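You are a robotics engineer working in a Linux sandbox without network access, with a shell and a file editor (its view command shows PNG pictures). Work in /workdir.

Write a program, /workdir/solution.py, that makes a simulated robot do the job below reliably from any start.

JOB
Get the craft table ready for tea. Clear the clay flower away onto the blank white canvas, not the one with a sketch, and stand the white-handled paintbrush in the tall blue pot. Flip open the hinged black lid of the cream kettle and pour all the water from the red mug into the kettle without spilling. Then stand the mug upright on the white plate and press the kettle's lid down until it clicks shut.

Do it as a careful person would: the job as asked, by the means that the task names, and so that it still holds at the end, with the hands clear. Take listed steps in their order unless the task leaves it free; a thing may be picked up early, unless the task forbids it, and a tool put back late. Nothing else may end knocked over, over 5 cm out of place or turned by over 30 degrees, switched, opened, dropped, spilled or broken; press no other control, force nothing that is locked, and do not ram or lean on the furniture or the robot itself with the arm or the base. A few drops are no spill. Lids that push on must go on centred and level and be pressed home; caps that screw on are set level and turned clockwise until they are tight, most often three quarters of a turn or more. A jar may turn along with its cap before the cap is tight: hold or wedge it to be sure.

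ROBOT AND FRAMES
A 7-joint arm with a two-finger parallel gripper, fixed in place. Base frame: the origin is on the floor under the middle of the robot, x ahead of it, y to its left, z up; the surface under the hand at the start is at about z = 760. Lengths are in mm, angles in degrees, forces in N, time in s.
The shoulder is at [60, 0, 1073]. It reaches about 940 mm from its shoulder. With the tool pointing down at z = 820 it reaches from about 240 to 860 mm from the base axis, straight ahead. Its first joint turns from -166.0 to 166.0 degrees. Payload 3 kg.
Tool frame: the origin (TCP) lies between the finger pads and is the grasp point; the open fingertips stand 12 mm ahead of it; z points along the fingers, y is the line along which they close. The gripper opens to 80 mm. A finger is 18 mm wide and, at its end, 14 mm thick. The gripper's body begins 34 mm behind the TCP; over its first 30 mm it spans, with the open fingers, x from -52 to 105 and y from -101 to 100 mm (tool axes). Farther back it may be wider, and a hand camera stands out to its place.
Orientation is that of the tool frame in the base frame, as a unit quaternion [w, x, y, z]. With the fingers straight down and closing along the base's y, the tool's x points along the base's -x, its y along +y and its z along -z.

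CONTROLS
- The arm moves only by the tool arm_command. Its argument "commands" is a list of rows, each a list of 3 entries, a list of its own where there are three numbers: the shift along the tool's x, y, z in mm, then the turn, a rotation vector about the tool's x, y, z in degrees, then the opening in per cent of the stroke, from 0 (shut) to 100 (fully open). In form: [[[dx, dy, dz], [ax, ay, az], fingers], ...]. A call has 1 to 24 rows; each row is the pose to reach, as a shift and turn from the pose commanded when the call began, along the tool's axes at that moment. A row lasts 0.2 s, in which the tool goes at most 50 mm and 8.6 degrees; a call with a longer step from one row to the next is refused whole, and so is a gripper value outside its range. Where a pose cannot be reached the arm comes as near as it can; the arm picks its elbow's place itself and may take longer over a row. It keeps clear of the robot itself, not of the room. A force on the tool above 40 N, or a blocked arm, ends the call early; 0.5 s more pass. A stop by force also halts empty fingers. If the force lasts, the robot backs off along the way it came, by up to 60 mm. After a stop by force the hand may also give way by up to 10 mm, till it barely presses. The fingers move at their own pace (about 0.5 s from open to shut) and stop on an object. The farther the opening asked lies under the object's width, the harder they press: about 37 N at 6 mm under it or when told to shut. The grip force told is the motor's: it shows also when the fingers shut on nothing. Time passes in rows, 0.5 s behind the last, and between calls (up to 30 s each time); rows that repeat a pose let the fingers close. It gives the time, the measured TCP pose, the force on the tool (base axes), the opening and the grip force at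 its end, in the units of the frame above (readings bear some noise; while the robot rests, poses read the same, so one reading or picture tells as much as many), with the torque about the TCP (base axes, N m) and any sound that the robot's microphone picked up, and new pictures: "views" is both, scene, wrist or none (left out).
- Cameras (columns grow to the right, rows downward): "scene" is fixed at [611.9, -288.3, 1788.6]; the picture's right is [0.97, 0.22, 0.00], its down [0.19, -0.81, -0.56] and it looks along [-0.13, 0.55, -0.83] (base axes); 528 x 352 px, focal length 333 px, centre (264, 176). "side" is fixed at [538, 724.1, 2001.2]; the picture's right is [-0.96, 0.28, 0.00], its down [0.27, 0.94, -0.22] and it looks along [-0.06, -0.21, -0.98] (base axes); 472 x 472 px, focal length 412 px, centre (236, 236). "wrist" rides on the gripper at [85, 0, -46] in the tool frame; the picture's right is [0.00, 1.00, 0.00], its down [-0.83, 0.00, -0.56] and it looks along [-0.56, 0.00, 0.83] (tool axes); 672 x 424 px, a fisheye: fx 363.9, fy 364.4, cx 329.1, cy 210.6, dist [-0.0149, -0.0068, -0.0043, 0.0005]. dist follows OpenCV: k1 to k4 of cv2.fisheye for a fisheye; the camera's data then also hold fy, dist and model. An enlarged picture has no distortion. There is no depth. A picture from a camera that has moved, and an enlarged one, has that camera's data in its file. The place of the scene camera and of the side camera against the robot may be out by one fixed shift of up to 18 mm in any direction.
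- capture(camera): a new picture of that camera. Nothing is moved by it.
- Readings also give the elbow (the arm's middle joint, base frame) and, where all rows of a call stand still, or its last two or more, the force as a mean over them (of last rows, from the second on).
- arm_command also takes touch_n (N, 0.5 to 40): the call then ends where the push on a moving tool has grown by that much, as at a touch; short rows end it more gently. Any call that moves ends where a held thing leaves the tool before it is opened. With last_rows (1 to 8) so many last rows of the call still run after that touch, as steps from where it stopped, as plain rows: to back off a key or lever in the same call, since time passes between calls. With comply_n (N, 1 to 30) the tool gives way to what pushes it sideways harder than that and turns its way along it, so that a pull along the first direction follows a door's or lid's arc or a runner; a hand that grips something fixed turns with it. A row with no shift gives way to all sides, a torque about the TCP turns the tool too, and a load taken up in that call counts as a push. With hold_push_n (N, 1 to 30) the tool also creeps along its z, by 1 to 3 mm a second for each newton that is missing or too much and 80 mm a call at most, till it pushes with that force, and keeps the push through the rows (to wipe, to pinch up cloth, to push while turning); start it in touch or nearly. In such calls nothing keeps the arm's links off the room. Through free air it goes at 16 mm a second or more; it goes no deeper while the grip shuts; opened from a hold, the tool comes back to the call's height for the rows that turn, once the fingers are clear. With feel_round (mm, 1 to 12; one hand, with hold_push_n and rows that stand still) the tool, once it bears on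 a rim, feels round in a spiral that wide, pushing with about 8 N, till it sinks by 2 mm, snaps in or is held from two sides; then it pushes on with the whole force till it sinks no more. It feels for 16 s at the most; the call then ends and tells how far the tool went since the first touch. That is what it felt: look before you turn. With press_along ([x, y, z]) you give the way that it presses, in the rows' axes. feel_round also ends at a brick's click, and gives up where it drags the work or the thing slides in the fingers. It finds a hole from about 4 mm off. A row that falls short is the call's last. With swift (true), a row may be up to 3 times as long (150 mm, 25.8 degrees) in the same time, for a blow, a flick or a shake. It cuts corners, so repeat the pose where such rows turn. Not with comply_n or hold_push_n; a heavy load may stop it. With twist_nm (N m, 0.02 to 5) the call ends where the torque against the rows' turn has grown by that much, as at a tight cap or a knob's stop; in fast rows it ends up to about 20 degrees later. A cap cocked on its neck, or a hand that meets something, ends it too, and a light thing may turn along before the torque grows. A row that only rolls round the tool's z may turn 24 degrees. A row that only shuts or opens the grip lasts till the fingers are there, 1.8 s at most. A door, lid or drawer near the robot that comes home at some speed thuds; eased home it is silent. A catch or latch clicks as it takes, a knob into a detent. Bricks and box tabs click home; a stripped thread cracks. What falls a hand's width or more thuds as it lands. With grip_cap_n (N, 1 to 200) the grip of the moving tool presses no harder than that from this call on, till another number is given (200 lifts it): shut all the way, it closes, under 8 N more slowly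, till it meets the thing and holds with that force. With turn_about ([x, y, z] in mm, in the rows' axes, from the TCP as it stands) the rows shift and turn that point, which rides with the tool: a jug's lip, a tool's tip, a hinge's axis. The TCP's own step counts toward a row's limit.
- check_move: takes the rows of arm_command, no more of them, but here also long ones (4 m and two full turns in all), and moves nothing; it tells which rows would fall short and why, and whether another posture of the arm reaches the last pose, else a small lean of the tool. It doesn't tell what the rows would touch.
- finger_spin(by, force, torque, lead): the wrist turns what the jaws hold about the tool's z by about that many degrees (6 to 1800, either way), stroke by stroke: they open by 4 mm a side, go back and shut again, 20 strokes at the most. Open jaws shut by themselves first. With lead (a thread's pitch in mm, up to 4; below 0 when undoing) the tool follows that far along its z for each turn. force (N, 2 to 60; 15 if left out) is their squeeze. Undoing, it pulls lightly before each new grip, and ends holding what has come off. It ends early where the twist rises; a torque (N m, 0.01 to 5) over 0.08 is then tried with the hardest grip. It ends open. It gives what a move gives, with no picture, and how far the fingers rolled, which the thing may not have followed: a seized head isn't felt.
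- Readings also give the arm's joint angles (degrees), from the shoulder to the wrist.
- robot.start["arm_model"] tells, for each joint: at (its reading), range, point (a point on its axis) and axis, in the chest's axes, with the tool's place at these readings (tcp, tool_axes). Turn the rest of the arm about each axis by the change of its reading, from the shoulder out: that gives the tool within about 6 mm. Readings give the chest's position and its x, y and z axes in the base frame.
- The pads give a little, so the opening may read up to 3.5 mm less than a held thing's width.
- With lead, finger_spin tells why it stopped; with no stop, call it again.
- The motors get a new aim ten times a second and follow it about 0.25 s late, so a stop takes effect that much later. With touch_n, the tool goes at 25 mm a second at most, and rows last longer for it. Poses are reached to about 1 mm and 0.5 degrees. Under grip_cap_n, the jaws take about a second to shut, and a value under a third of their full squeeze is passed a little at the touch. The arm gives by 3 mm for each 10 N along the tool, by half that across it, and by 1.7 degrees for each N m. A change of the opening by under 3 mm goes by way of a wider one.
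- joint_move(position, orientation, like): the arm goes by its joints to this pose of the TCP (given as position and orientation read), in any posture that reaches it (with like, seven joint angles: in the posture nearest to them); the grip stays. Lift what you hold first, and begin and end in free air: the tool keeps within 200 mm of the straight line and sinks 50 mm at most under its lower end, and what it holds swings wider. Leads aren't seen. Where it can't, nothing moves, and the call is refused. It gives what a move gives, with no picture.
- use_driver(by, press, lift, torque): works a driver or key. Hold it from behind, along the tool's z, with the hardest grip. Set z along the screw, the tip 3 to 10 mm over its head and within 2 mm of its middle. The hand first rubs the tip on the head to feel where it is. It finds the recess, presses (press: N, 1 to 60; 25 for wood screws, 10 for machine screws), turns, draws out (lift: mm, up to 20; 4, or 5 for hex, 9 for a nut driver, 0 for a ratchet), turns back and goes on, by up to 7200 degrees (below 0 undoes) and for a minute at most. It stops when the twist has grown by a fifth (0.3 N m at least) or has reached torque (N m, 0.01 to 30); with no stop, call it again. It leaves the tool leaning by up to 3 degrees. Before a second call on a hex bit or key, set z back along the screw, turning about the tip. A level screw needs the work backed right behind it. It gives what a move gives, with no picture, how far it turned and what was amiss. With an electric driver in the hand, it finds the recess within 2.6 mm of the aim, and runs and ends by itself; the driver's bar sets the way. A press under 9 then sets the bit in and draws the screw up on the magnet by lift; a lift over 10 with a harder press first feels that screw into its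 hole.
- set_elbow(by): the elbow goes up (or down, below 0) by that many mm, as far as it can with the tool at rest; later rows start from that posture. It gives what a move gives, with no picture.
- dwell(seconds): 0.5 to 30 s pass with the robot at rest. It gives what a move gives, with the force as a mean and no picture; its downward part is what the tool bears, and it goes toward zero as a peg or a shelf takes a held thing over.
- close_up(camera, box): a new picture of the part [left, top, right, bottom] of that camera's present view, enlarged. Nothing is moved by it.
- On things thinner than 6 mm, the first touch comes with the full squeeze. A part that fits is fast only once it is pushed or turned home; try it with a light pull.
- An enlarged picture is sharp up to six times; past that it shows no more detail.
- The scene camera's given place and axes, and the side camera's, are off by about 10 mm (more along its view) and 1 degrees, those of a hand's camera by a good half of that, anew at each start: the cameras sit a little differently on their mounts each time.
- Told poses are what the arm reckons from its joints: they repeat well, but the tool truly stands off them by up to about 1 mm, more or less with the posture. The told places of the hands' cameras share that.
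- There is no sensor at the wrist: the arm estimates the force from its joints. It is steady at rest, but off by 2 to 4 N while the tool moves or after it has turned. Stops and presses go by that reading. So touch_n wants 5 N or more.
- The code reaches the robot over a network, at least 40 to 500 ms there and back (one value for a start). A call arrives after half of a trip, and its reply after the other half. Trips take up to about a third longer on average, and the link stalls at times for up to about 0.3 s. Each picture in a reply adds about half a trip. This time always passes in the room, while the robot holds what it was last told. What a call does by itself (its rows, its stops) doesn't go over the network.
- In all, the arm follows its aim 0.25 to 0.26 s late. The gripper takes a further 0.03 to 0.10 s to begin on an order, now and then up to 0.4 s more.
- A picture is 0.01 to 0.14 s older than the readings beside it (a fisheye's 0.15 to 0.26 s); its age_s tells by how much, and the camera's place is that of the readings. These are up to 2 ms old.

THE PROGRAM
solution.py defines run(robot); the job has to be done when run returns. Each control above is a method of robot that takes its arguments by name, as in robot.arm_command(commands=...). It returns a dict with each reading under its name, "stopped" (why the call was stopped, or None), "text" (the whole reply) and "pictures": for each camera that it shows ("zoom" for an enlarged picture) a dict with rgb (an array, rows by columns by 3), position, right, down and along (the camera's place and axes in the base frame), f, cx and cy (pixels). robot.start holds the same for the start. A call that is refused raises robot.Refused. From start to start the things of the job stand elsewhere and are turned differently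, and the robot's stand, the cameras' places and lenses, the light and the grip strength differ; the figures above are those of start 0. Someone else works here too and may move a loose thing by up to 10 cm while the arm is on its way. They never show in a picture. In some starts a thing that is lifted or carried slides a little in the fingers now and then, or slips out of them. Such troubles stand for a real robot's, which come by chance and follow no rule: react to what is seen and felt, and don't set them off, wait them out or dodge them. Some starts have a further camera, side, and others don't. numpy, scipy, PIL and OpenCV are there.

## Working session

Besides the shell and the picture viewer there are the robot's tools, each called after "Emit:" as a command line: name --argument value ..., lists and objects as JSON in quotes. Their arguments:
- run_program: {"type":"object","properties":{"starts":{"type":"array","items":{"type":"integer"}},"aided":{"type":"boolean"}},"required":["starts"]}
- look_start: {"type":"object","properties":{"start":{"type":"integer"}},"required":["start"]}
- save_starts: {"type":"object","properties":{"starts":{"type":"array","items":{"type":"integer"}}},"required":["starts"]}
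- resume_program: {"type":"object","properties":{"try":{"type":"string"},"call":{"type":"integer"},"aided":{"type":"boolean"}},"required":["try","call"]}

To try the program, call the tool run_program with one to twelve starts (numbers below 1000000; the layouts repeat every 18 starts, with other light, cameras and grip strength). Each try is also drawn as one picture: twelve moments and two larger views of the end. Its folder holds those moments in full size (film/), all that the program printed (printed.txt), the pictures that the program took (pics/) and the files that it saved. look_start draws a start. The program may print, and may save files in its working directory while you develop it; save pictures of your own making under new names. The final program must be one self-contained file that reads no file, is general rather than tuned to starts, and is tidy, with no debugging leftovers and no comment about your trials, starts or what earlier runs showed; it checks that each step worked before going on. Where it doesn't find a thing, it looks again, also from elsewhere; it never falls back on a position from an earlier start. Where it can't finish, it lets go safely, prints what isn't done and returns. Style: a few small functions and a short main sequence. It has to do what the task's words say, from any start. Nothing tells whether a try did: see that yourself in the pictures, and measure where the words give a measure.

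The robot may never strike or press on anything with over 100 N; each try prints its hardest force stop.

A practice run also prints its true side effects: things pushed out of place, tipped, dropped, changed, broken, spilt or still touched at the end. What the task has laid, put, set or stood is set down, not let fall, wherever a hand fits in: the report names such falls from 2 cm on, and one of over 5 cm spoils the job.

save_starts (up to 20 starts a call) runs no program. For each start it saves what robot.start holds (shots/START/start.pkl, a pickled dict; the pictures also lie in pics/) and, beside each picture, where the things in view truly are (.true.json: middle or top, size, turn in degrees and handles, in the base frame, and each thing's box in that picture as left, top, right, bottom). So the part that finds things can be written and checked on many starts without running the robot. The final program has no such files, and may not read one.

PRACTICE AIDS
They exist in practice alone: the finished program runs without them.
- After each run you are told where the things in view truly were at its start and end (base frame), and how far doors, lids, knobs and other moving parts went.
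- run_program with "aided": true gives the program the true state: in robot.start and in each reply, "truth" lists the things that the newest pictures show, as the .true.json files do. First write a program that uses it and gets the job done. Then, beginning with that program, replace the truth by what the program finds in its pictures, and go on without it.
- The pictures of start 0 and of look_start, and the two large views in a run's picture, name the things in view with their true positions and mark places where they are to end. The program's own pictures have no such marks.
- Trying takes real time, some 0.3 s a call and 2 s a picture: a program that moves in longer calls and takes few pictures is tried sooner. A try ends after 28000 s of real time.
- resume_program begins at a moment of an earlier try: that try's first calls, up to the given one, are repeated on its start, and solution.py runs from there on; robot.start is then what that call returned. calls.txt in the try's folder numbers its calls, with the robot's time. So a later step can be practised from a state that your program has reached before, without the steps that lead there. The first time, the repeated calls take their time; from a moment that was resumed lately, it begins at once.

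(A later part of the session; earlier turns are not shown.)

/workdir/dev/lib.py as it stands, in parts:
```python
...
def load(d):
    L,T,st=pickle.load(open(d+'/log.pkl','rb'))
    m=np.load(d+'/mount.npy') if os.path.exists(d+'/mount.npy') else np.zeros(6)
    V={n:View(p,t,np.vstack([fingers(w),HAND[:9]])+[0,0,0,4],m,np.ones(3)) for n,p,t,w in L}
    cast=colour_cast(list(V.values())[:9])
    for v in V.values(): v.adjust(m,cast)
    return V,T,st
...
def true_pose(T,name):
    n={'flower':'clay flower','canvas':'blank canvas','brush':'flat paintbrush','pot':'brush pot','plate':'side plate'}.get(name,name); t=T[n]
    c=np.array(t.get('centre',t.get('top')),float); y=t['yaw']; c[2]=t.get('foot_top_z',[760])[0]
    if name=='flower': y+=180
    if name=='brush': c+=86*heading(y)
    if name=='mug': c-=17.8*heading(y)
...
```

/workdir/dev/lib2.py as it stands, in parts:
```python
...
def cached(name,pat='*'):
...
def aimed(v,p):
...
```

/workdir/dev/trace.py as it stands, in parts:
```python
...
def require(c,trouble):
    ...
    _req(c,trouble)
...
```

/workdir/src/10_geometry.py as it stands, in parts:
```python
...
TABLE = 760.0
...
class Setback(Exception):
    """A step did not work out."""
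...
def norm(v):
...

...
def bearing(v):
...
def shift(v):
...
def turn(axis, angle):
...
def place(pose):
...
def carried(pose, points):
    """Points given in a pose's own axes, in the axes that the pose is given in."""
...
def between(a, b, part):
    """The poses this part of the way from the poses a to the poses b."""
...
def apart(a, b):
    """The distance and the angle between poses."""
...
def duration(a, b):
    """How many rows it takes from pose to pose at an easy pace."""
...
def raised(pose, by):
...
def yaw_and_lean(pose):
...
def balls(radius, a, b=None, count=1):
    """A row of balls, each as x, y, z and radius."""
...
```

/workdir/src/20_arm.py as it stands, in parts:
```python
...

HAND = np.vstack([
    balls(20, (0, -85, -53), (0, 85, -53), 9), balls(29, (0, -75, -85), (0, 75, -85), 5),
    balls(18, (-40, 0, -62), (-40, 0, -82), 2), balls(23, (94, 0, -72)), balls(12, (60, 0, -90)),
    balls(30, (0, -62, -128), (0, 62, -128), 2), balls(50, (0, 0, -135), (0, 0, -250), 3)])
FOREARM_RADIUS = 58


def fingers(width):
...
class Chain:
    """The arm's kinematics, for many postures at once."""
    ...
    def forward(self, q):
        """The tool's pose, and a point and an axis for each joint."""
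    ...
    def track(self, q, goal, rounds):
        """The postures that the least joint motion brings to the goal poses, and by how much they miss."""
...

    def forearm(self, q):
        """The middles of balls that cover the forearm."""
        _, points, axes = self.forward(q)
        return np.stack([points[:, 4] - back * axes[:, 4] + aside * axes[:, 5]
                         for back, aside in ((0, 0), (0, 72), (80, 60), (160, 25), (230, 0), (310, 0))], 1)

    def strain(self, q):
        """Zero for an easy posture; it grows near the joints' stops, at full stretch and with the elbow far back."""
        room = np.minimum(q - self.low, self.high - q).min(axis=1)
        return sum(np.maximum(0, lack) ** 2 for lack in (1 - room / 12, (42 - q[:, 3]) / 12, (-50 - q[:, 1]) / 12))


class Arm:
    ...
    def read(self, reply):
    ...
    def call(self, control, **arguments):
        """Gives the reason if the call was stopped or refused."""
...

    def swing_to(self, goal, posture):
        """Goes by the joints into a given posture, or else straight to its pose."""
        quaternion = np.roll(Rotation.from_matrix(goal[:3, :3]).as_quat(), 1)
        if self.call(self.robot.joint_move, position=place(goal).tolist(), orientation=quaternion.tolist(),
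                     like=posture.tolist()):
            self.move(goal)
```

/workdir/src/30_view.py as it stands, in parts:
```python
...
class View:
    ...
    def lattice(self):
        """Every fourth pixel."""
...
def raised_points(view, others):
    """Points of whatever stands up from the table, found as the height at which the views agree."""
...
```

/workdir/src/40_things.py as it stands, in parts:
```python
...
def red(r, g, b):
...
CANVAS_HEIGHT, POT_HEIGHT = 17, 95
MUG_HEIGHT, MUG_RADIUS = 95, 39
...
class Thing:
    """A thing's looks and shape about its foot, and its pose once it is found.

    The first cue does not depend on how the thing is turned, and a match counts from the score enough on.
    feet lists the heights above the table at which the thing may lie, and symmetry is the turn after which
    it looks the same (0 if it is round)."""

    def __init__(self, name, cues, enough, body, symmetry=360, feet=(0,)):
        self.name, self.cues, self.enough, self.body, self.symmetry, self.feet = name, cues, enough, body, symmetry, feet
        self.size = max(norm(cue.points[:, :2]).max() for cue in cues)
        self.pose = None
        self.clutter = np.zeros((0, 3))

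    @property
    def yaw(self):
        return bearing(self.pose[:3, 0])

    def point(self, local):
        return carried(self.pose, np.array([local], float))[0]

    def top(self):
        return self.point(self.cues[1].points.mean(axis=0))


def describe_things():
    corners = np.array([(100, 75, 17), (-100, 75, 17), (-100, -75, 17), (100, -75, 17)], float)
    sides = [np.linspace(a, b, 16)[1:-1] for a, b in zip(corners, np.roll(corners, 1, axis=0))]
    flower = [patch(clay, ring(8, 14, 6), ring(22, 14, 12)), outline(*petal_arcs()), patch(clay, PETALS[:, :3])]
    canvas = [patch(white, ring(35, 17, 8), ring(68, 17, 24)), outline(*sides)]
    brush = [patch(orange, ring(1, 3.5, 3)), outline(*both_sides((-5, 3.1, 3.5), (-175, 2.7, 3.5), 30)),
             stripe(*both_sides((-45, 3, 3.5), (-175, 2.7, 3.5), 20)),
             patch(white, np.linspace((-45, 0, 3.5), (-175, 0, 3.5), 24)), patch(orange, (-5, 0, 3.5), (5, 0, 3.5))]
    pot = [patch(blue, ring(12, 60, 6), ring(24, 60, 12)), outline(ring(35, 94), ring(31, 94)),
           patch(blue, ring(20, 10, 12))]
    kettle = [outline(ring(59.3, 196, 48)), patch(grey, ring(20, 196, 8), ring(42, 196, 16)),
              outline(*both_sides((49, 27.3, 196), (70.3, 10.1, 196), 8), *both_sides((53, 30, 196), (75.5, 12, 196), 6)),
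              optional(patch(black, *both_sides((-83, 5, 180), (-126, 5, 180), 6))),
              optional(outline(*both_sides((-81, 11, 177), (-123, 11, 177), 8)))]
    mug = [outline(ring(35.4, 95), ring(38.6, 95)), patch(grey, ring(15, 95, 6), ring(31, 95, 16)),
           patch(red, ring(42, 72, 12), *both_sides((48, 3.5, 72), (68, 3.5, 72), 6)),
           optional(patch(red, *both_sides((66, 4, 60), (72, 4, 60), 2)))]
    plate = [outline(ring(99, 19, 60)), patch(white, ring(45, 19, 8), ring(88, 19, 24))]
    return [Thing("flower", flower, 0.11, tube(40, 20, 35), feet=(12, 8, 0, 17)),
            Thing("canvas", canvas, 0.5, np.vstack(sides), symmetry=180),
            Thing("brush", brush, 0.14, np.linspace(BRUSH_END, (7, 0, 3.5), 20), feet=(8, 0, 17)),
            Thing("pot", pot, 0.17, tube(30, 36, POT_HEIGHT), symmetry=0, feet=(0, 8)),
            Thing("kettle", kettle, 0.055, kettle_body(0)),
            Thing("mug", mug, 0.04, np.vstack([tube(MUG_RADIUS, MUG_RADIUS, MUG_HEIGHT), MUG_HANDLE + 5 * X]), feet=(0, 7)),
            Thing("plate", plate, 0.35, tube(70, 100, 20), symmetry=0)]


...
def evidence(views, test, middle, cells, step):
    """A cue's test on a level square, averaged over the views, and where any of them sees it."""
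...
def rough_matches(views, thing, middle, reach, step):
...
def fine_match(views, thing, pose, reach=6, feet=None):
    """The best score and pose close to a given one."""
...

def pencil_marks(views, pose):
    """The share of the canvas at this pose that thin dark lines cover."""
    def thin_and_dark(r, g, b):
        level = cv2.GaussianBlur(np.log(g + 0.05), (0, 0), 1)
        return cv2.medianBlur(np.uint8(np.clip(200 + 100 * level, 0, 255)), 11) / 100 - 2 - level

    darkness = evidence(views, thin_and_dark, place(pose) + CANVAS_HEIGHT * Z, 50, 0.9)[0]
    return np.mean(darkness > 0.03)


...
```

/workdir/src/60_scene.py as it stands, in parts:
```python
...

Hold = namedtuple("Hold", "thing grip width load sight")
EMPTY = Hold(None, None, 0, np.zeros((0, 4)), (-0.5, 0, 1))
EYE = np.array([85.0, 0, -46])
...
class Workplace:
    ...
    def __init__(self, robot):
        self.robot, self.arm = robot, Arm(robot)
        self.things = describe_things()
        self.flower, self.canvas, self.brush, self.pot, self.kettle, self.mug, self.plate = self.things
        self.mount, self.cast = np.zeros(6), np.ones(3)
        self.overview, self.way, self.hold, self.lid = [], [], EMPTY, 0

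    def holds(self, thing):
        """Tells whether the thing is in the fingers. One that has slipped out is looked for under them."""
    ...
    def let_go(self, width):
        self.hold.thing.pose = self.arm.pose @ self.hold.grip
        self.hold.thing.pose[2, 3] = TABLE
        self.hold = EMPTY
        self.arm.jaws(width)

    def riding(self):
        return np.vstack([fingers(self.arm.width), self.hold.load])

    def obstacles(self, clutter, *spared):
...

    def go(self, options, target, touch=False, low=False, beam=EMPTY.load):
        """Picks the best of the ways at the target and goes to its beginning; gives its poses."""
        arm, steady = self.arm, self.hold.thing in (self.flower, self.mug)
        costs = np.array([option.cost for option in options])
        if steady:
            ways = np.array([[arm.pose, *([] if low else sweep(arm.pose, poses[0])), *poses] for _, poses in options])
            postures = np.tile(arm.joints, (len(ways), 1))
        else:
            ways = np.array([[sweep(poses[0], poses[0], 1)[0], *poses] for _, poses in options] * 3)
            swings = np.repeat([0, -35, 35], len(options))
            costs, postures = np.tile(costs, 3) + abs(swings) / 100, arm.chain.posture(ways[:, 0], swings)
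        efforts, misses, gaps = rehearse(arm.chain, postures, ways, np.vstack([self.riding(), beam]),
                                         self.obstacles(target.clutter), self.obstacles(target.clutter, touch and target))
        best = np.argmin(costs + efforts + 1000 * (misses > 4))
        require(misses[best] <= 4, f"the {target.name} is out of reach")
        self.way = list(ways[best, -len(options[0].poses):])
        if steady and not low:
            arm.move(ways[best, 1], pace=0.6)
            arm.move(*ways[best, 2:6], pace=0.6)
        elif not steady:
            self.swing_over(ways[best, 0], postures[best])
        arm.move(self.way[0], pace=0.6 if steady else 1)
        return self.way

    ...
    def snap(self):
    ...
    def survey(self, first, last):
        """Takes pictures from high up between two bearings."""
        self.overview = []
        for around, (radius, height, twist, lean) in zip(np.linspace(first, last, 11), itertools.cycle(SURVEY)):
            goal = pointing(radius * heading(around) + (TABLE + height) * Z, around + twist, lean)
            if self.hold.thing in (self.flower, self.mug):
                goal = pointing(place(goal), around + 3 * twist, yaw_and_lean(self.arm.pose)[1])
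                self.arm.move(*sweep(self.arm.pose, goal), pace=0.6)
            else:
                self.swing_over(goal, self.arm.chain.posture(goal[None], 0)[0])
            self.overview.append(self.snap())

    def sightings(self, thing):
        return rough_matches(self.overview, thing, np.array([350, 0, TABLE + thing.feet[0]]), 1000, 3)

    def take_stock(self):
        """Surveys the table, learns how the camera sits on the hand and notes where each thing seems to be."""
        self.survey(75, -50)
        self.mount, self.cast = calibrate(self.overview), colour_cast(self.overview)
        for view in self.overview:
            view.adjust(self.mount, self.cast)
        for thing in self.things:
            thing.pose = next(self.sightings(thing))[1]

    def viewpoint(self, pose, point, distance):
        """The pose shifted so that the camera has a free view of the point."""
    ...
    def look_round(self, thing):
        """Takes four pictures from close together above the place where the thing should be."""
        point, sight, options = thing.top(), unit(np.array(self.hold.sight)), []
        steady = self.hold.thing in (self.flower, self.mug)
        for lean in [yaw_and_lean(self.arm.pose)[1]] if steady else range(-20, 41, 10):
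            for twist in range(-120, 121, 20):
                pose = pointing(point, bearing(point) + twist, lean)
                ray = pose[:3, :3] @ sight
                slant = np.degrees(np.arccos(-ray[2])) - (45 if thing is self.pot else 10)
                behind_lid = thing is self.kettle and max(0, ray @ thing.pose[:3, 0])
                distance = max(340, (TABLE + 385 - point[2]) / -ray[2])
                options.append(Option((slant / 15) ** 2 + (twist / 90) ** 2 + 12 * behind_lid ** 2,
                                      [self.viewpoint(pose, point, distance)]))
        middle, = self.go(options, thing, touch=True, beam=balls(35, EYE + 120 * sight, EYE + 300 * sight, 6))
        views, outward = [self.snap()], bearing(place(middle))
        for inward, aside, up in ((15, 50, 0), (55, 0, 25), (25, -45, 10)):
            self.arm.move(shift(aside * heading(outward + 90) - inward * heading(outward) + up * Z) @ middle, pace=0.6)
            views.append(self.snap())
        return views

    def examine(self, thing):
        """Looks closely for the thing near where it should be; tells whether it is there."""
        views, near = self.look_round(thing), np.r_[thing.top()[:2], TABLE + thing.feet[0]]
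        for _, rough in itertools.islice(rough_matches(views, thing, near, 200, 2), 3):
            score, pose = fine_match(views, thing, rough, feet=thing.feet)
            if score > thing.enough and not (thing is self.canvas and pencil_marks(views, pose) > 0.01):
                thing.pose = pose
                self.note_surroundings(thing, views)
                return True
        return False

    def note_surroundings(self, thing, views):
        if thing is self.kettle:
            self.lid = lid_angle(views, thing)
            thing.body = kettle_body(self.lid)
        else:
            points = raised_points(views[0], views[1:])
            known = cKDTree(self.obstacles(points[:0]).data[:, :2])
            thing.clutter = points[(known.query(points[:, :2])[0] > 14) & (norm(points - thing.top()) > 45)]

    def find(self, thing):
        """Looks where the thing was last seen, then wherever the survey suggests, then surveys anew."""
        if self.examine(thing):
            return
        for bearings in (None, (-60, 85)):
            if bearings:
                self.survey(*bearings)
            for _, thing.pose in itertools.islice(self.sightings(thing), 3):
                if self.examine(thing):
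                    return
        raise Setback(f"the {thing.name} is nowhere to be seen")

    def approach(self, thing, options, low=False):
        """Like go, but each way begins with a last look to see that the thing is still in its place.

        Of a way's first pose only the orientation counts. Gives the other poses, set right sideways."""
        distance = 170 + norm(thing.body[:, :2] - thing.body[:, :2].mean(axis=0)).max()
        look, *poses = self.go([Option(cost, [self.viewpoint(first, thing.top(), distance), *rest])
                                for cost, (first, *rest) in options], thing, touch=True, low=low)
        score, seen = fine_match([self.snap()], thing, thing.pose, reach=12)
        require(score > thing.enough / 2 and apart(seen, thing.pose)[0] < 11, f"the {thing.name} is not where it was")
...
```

```bash
cd /workdir && export OMP_NUM_THREADS=1 OPENBLAS_NUM_THREADS=1 && cat > dev/t24.py <<'E'
exec(open('/workdir/dev/lib2.py').read())
st,cl,T=pickle.load(open('cache/run/010s8.pkl','rb')); c=Chain(st); t,p,a=c.forward(np.array([[0.,0,0,90,0,90,0]])); print(p[0].round(),a[0].round(1).tolist(),place(t))
print({k:len(v) for k,v in cl.items()}, list(T))
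TH=describe_things()
for name,th in (('flower',TH[1]),('mug',TH[6])):
  for i,vs,T in cached(name):
    q=true_pose(T,th.name)
    if len(vs)<4 or norm((place(q)-place(true_pose(T,name)))[:2])>60 or not aimed(vs[0],place(q)): continue
    s,m=fine_match(vs,th,q); print('%.2f %.3f'%(s,pencil_marks(vs,m)),end='; ')
  print()
E
python dev/t24.py; cat tr.py; grep -B3 -A3 "SETBACK" runs/010_start8/notes.txt | head -12 | cut -c1-220
```

```text
[[  60.    0. 1073.]
 [  60.    0. 1073.]
 [  60.    0. 1389.]
 [ 142.    0. 1389.]
 [ 526.   -0. 1472.]
 [ 526.   -0. 1472.]
 [ 614.   -0. 1365.]] [[0.0, 0.0, 1.0], [0.0, 1.0, 0.0], [0.0, 0.0, 1.0], [0.0, 1.0, 0.0], [1.0, -0.0, -0.0], [0.0, 1.0, -0.0], [-0.0, 0.0, -1.0]] [[ 614.45   -0.14 1264.6 ]]
{'flower': 585, 'canvas': 604, 'brush': 1163, 'pot': 1475, 'kettle': 0, 'mug': 68, 'plate': 0} ['clay flower', 'blank canvas', 'flat paintbrush', 'kettle lid', 'mug', 'kettle', 'side plate', 'kettle switch', 'silver bottle flip lid', 'ivory bottle flip lid', 'silver paint bottle', 'dryer switch', 'red paint dish', 'blue paint dish', 'sketched canvas', 'dryer heat dial', 'yellow paint dish', 'wide paintbrush']
0.86 0.092; 0.79 0.098; 0.86 0.089; 0.85 0.071; 0.84 0.085; 0.87 0.090; 0.77 0.081; 0.87 0.091; 0.91 0.083; 0.89 0.085; 0.91 0.076; 0.85 0.079; 0.89 0.081; 0.91 0.071; 0.90 0.074; 
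0.38 0.058; 0.50 0.114; 0.37 0.115; 0.45 0.106; 0.45 0.123; 0.54 0.085; 
import json,pickle,glob,sys
def truth(s):
    d={}
    for f in sorted(glob.glob(f'shots/{s}/pics/*.true.json')):
        for t in json.load(open(f))['things']: d[t['name']]=t
    return d
if __name__=='__main__':
  names=set()
  for s in range(18): names|=set(truth(s))
  for n in sorted(names):
    print(n)
    for s in range(18):
        t=truth(s).get(n)
        if t: print('  ',s,' '.join(f"{k}={v}" for k,v in t.items() if k not in('name','box','moves')).replace('.0,',',').replace('.0]',']'))
        else: print('  ',s,None)
  for s in range(18):
    st=pickle.load(open(f'shots/{s}/start.pkl','rb'))
    print(s,st['position'],st['orientation'],st['chest position'],st['pictures']['scene']['position'],list(st['pictures']), st['pictures']['wrist']['f'],st['pictures']['wrist']['rgb'].shape)
[283 435s] plan kettle pour_water n 144 0.6s pref 4.2 effort 0.8 miss 0.0 gap 20 twist 30 lean -96 [ 439.  362. 1121.]
[290 458s]    INHAND mug [19.7 45.7 28.6] tilt 101 z 1127.0 w 7.0
[290 458s]    arm {} z 1109.7 w 7.0 F [-3.8, 1.0, -12.4] stopped in row 11: the force on the tool passed its limit at 46 N (the 
[290 458s] SETBACK stopped in row 11: the force on the tool passed its limit at 46 N (the readings are from after the stop); the commanded pose is now the measured one
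[291 460s]    INHAND mug [24.8 42.  31.1] tilt 86 z 1136.0 w 5.7
[293 467s] plan kettle look_round n 13 0.1s pref 5.2 effort 0.3 miss 0.0 gap 99 twist 4 lean 22 [ 231.  382. 1190.]
[307 483s] match kettle 4 0.031 err(-2.4,-3.6,0|-0.5)
[307 483s] lid 0
[307 483s] SETBACK the lid is not open
[307 483s] plan kettle look_round n 13 0.1s pref 5.3 effort 0.3 miss 0.0 gap 99 twist 4 lean 22 [ 227.  379. 1190.]
[321 498s] match kettle 4 0.043 err(2.8,0.0,0|2.3)
[321 498s] lid 0
```

```bash
cd /workdir && python - <<'E'
s=open('src/20_arm.py').read()
s=s.replace("FOREARM_RADIUS = 58\n","LIMB_RADII = np.array([58, 58, 58, 58, 70, 70, 95, 95, 95])\n")
a=s.index('    def forearm(self, q):'); b=s.index('    def strain')
s=s[:a]+'''    def limbs(self, q):
        """The middles of balls that cover the arm, from the wrist to the upper arm."""
        _, points, axes = self.forward(q)
        forearm = [points[:, 4] - back * axes[:, 4] + aside * axes[:, 5]
                   for back, aside in ((0, 0), (0, 72), (80, 60), (160, 25), (230, 0), (310, 0))]
        elbow = [points[:, 3] + aside * axes[:, 3] for aside in (-45, 45)]
        return np.stack([*forearm, *elbow, points[:, 1] + 170 * axes[:, 2]], 1)

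'''+s[b:]
s=s.replace('''    def swing_to(self''','''    def raise_elbow(self):
        self.call(self.robot.set_elbow, by=300)

    def swing_to(self''')
open('src/20_arm.py','w').write(s)

s=open('src/40_things.py').read()
s=s.replace('flower, 0.11,','flower, 0.16,').replace('canvas, 0.5,','canvas, 0.62,').replace('brush, 0.14,','brush, 0.22,').replace('pot, 0.17,','pot, 0.2,').replace('kettle, 0.055,','kettle, 0.045,').replace('mug, 0.04,','mug, 0.12,').replace('plate, 0.35,','plate, 0.28,')
s+='''

def brush_in_pot(views, pot):
    """Tells whether something paler than the pot's blue shows in its mouth."""
    mouth = norm(np.mgrid[-29:30, -29:30].T).ravel() < 29
    tints = [evidence([view], lambda r, g, b: r / (b + 0.03), pot.top(), 29, 1)[0][mouth] for view in views]
    return np.median(np.diff(np.percentile(tints, (50, 99), axis=1), axis=0)) > 0.2


def mug_in_hand(view, grip):
    """The mug's pose in the hand: turned and slid from the given one so that its wall covers what shows red."""
    rays, camera = view.rays(view.lattice()), np.linalg.inv(view.tool) @ view.pose
    redness = cv2.resize(red(*cv2.split(view.layers)[:3]), rays.shape[1::-1]) - 0.5

    def cover(pose):
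        seen_from = np.linalg.inv(pose) @ camera
        eye, ways = place(seen_from), rays @ seen_from[:3, :3].T
        ways /= norm(ways[..., :2])[..., None]
        nearest = -ways[..., :2] @ eye[:2]
        inside = MUG_RADIUS ** 2 + nearest ** 2 - eye[:2] @ eye[:2]
        height = eye[2] + ways[..., 2] * (nearest - np.sqrt(abs(inside)))
        return redness[(nearest > 0) & (inside > 0) & (height > 6) & (height < MUG_HEIGHT)].sum()

    return max((turn(Y, angle) @ raised(np.eye(4), 0) @ grip @ shift(-slide * Z) for angle in range(-50, 31, 2) for slide in (-3, 0, 3, 6)),
               key=cover)
'''.replace(' @ raised(np.eye(4), 0)','')
open('src/40_things.py','w').write(s)
E
cat > src/50_plan.py <<'E'


# ---------------------------------------------------------------- choosing a way

Option = namedtuple("Option", "cost poses")


def room(obstacles, middles, radii):
    """For each set of balls, the smallest gap to the obstacles."""
    return np.min([obstacles.query(middles[:, radii == r], distance_upper_bound=r + 40)[0].min(axis=1) - r
                   for r in set(radii)], axis=0)


def clearance(limbs, tool, riding, solid, untouchable):
    """The smallest gap: of the hand and the arm to all solid points, of what rides with the hand to the
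    untouchable ones, of the hand to the table, and of the hand's camera and its load to the arm."""
    hand, load = carried(tool, HAND[:, :3]), carried(tool, riding[:, :3])
    jutting = np.vstack([CAMERA, riding])
    to_arm = norm(carried(tool, jutting[:, :3])[:, :, None] - limbs[:, None, 2:]).min(axis=2) - jutting[:, 3] - 65
    return np.min([room(solid, hand, HAND[:, 3]), room(solid, limbs, LIMB_RADII), room(untouchable, load, riding[:, 3]),
                   (hand[..., 2] - HAND[:, 3]).min(axis=1) - TABLE - 8, to_arm.min(axis=1)], axis=0)


def rehearse(chain, q, ways, *surroundings):
    """For each way: its cost, its worst miss and its smallest gap, when the arm follows it from the postures q."""
    total, misses, gaps = 0, [], []
    for a, b in zip(np.swapaxes(ways, 0, 1)[:-1], np.swapaxes(ways, 0, 1)[1:]):
        costs = []
        for part in np.linspace(0, 1, int(duration(a, b).max()) + 2)[1:]:
            tool = between(a, b, part)
            q, miss = chain.track(q, tool, 3)
            misses.append(miss)
            gaps.append(clearance(chain.limbs(q), tool, *surroundings))
            costs.append(chain.strain(q) + miss + np.maximum(0, (28 - gaps[-1]) / 10) ** 3)
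        total = total + np.max(costs, axis=0)
    return total, np.max(misses, axis=0), np.min(gaps, axis=0)


def columns(points):
    """The points with all that lies under them, since what is seen from above may reach down to the table."""
    stack = np.vstack([points - depth * Z for depth in range(0, 320, 12)])
    return stack[stack[:, 2] > TABLE + 20]
E
python - <<'E'
s=open('/workdir/src/20_arm.py').read()
s=s.replace('''HAND = np.vstack([''','''CAMERA = balls(23, (94, 0, -72))
HAND = np.vstack([''').replace(" balls(23, (94, 0, -72)), balls(12"," CAMERA, balls(12")
open('/workdir/src/20_arm.py','w').write(s)

s=open('/workdir/src/60_scene.py').read()
s=s.replace("self.overview, self.way, self.hold, self.lid = [], [], EMPTY, 0","self.overview, self.way, self.blocked, self.hold = [], [], [], EMPTY")
s=s.replace('''        self.hold.thing.pose = self.arm.pose @ self.hold.grip
        self.hold.thing.pose[2, 3] = TABLE
''','''        pose = self.arm.pose @ self.hold.grip
        foot = np.minimum(place(pose), (np.inf, np.inf, TABLE + CANVAS_HEIGHT))
        self.hold.thing.pose = shift(foot) @ turn(Z, bearing(pose[:3, 0]))
''')
s=s.replace('''    def riding(self):''','''    @property
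    def steady(self):
        """Whether the hand holds something that has to stay level."""
        return self.hold.thing in (self.flower, self.mug)

    def riding(self):''')
s=s.replace('''        arm, steady = self.arm, self.hold.thing in (self.flower, self.mug)
        costs = np.array([option.cost for option in options])
''','''        arm, steady = self.arm, self.steady
        arm.raise_elbow()
        costs = np.array([cost + sum(20 * (duration(poses[-1], end) < 4) for end in self.blocked) for cost, poses in options])
''')
s=s.replace("            if self.hold.thing in (self.flower, self.mug):\n","            if self.steady:\n")
s=s.replace('''        steady = self.hold.thing in (self.flower, self.mug)
        for lean in [yaw_and_lean(self.arm.pose)[1]] if steady else''','''        for lean in [yaw_and_lean(self.arm.pose)[1]] if self.steady else''')
a=s.index('    def examine(self, thing):')
s=s[:a]+'''    def examine(self, thing):
        """Looks closely for the thing near where it should be; gives the pictures if it is there."""
        views, near = self.look_round(thing), np.r_[thing.top()[:2], TABLE + thing.feet[0]]
        found = [fine_match(views, thing, rough, feet=thing.feet)
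                 for _, rough in itertools.islice(rough_matches(views, thing, near, 200, 2), 3)]
        for score, pose in sorted(found, key=lambda match: -match[0]):
            bare = thing is self.canvas and apart(pose, self.flower.pose)[0] > 80
            if score > thing.enough and not (bare and pencil_marks(views, pose) > 0.01):
                thing.pose = pose
                self.note_clutter(thing, views)
                return views
        return None

    def note_clutter(self, thing, views):
        points = raised_points(views[0], views[1:])
        known = cKDTree(self.obstacles(points[:0]).data[:, :2])
        margin = 50 if thing is self.kettle else 14
        thing.clutter = points[(known.query(points[:, :2])[0] > margin) & (norm(points - thing.top()) > 45)]

    def find(self, thing):
        """Looks where the thing was last seen, then wherever the survey suggests, then surveys anew."""
        def likely_poses():
            yield (last := thing.pose)
            yield from (pose for pose in self.sightings(thing, 4) if apart(pose, last)[0] > 50)
            self.survey(-60, 85)
            yield from self.sightings(thing, 4)

        for thing.pose in likely_poses():
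            if views := self.examine(thing):
                return views
        raise Setback(f"the {thing.name} is nowhere to be seen")

    def check_load(self, view):
        """Notes how the mug has slid in the fingers; gives the change of the tool's pose that makes up for it."""
        thing, grip = self.hold[:2]
        require(self.holds(thing), f"the {thing and thing.name} slipped out")
        if thing is not self.mug:
            return np.eye(4)
        self.hold = self.hold._replace(grip=mug_in_hand(view, grip))
        return grip @ np.linalg.inv(self.hold.grip)

    def approach(self, thing, options, touch=True, low=False):
        """Like go, but each way begins with a last look to see that the thing is still in its place.

        Of a way's first pose only the orientation counts. Gives the other poses, set right by that look."""
        distance = 170 + norm(thing.body[:, :2] - thing.body[:, :2].mean(axis=0)).max()
        options = [Option(cost, [self.viewpoint(first, thing.top(), distance), *rest]) for cost, (first, *rest) in options]
        expected = thing.pose
        self.go(options, thing, touch, low)
        view = self.snap()
        regrip, seen = self.check_load(view), glance(view, thing)
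        if seen is None:
            self.find(thing)
            seen = thing.pose
            require(apart(seen, expected)[0] < 6, f"the {thing.name} has been moved")
            self.go(options, thing, touch, low)
        look, *poses = self.way
        drift = place(seen @ np.linalg.inv(expected) @ poses[1]) - place(poses[1])
        self.way[1:] = [shift(look[:3, 1] * (look[:3, 1] @ drift)) @ pose @ regrip for pose in poses]
        return self.way[1:]
'''
s=s.replace('''    def sightings(self, thing):
        return rough_matches(self.overview, thing, np.array([350, 0, TABLE + thing.feet[0]]), 1000, 3)
''','''    def sightings(self, thing, count):
        found = rough_matches(self.overview, thing, np.array([350, 0, TABLE + thing.feet[0]]), 1000, 3)
        return [pose for _, pose in itertools.islice(found, count)]
''').replace("thing.pose = next(self.sightings(thing))[1]","thing.pose, = self.sightings(thing, 1)")
s=s.replace('''Hold = namedtuple("Hold", "thing grip width load sight")
EMPTY = Hold(None, None, 0, np.zeros((0, 4)), (-0.5, 0, 1))''','''Hold = namedtuple("Hold", "thing grip width shape sight")
EMPTY = Hold(None, np.eye(4), 0, np.zeros((0, 4)), (-0.5, 0, 1))''').replace("beam=EMPTY.load","beam=EMPTY.shape")
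s=s.replace('''        return np.vstack([fingers(self.arm.width), self.hold.load])''','''        shape = self.hold.shape
        return np.vstack([fingers(self.arm.width), np.c_[carried(self.hold.grip, shape[:, :3]), shape[:, 3]]])''')
open('/workdir/src/60_scene.py','w').write(s)

s=open('/workdir/src/40_things.py').read()
s=s.replace('''def pencil_marks''','''def glance(view, thing, strictness=1.0):
    """The thing's pose as one picture shows it, if it is still about where it should be."""
    score, pose = fine_match([view], thing, thing.pose, reach=12)
    return pose if score > strictness * thing.enough and apart(pose, thing.pose)[0] < 11 else None


def pencil_marks''')
open('/workdir/src/40_things.py','w').write(s)
E
```

```text
(no output)
```

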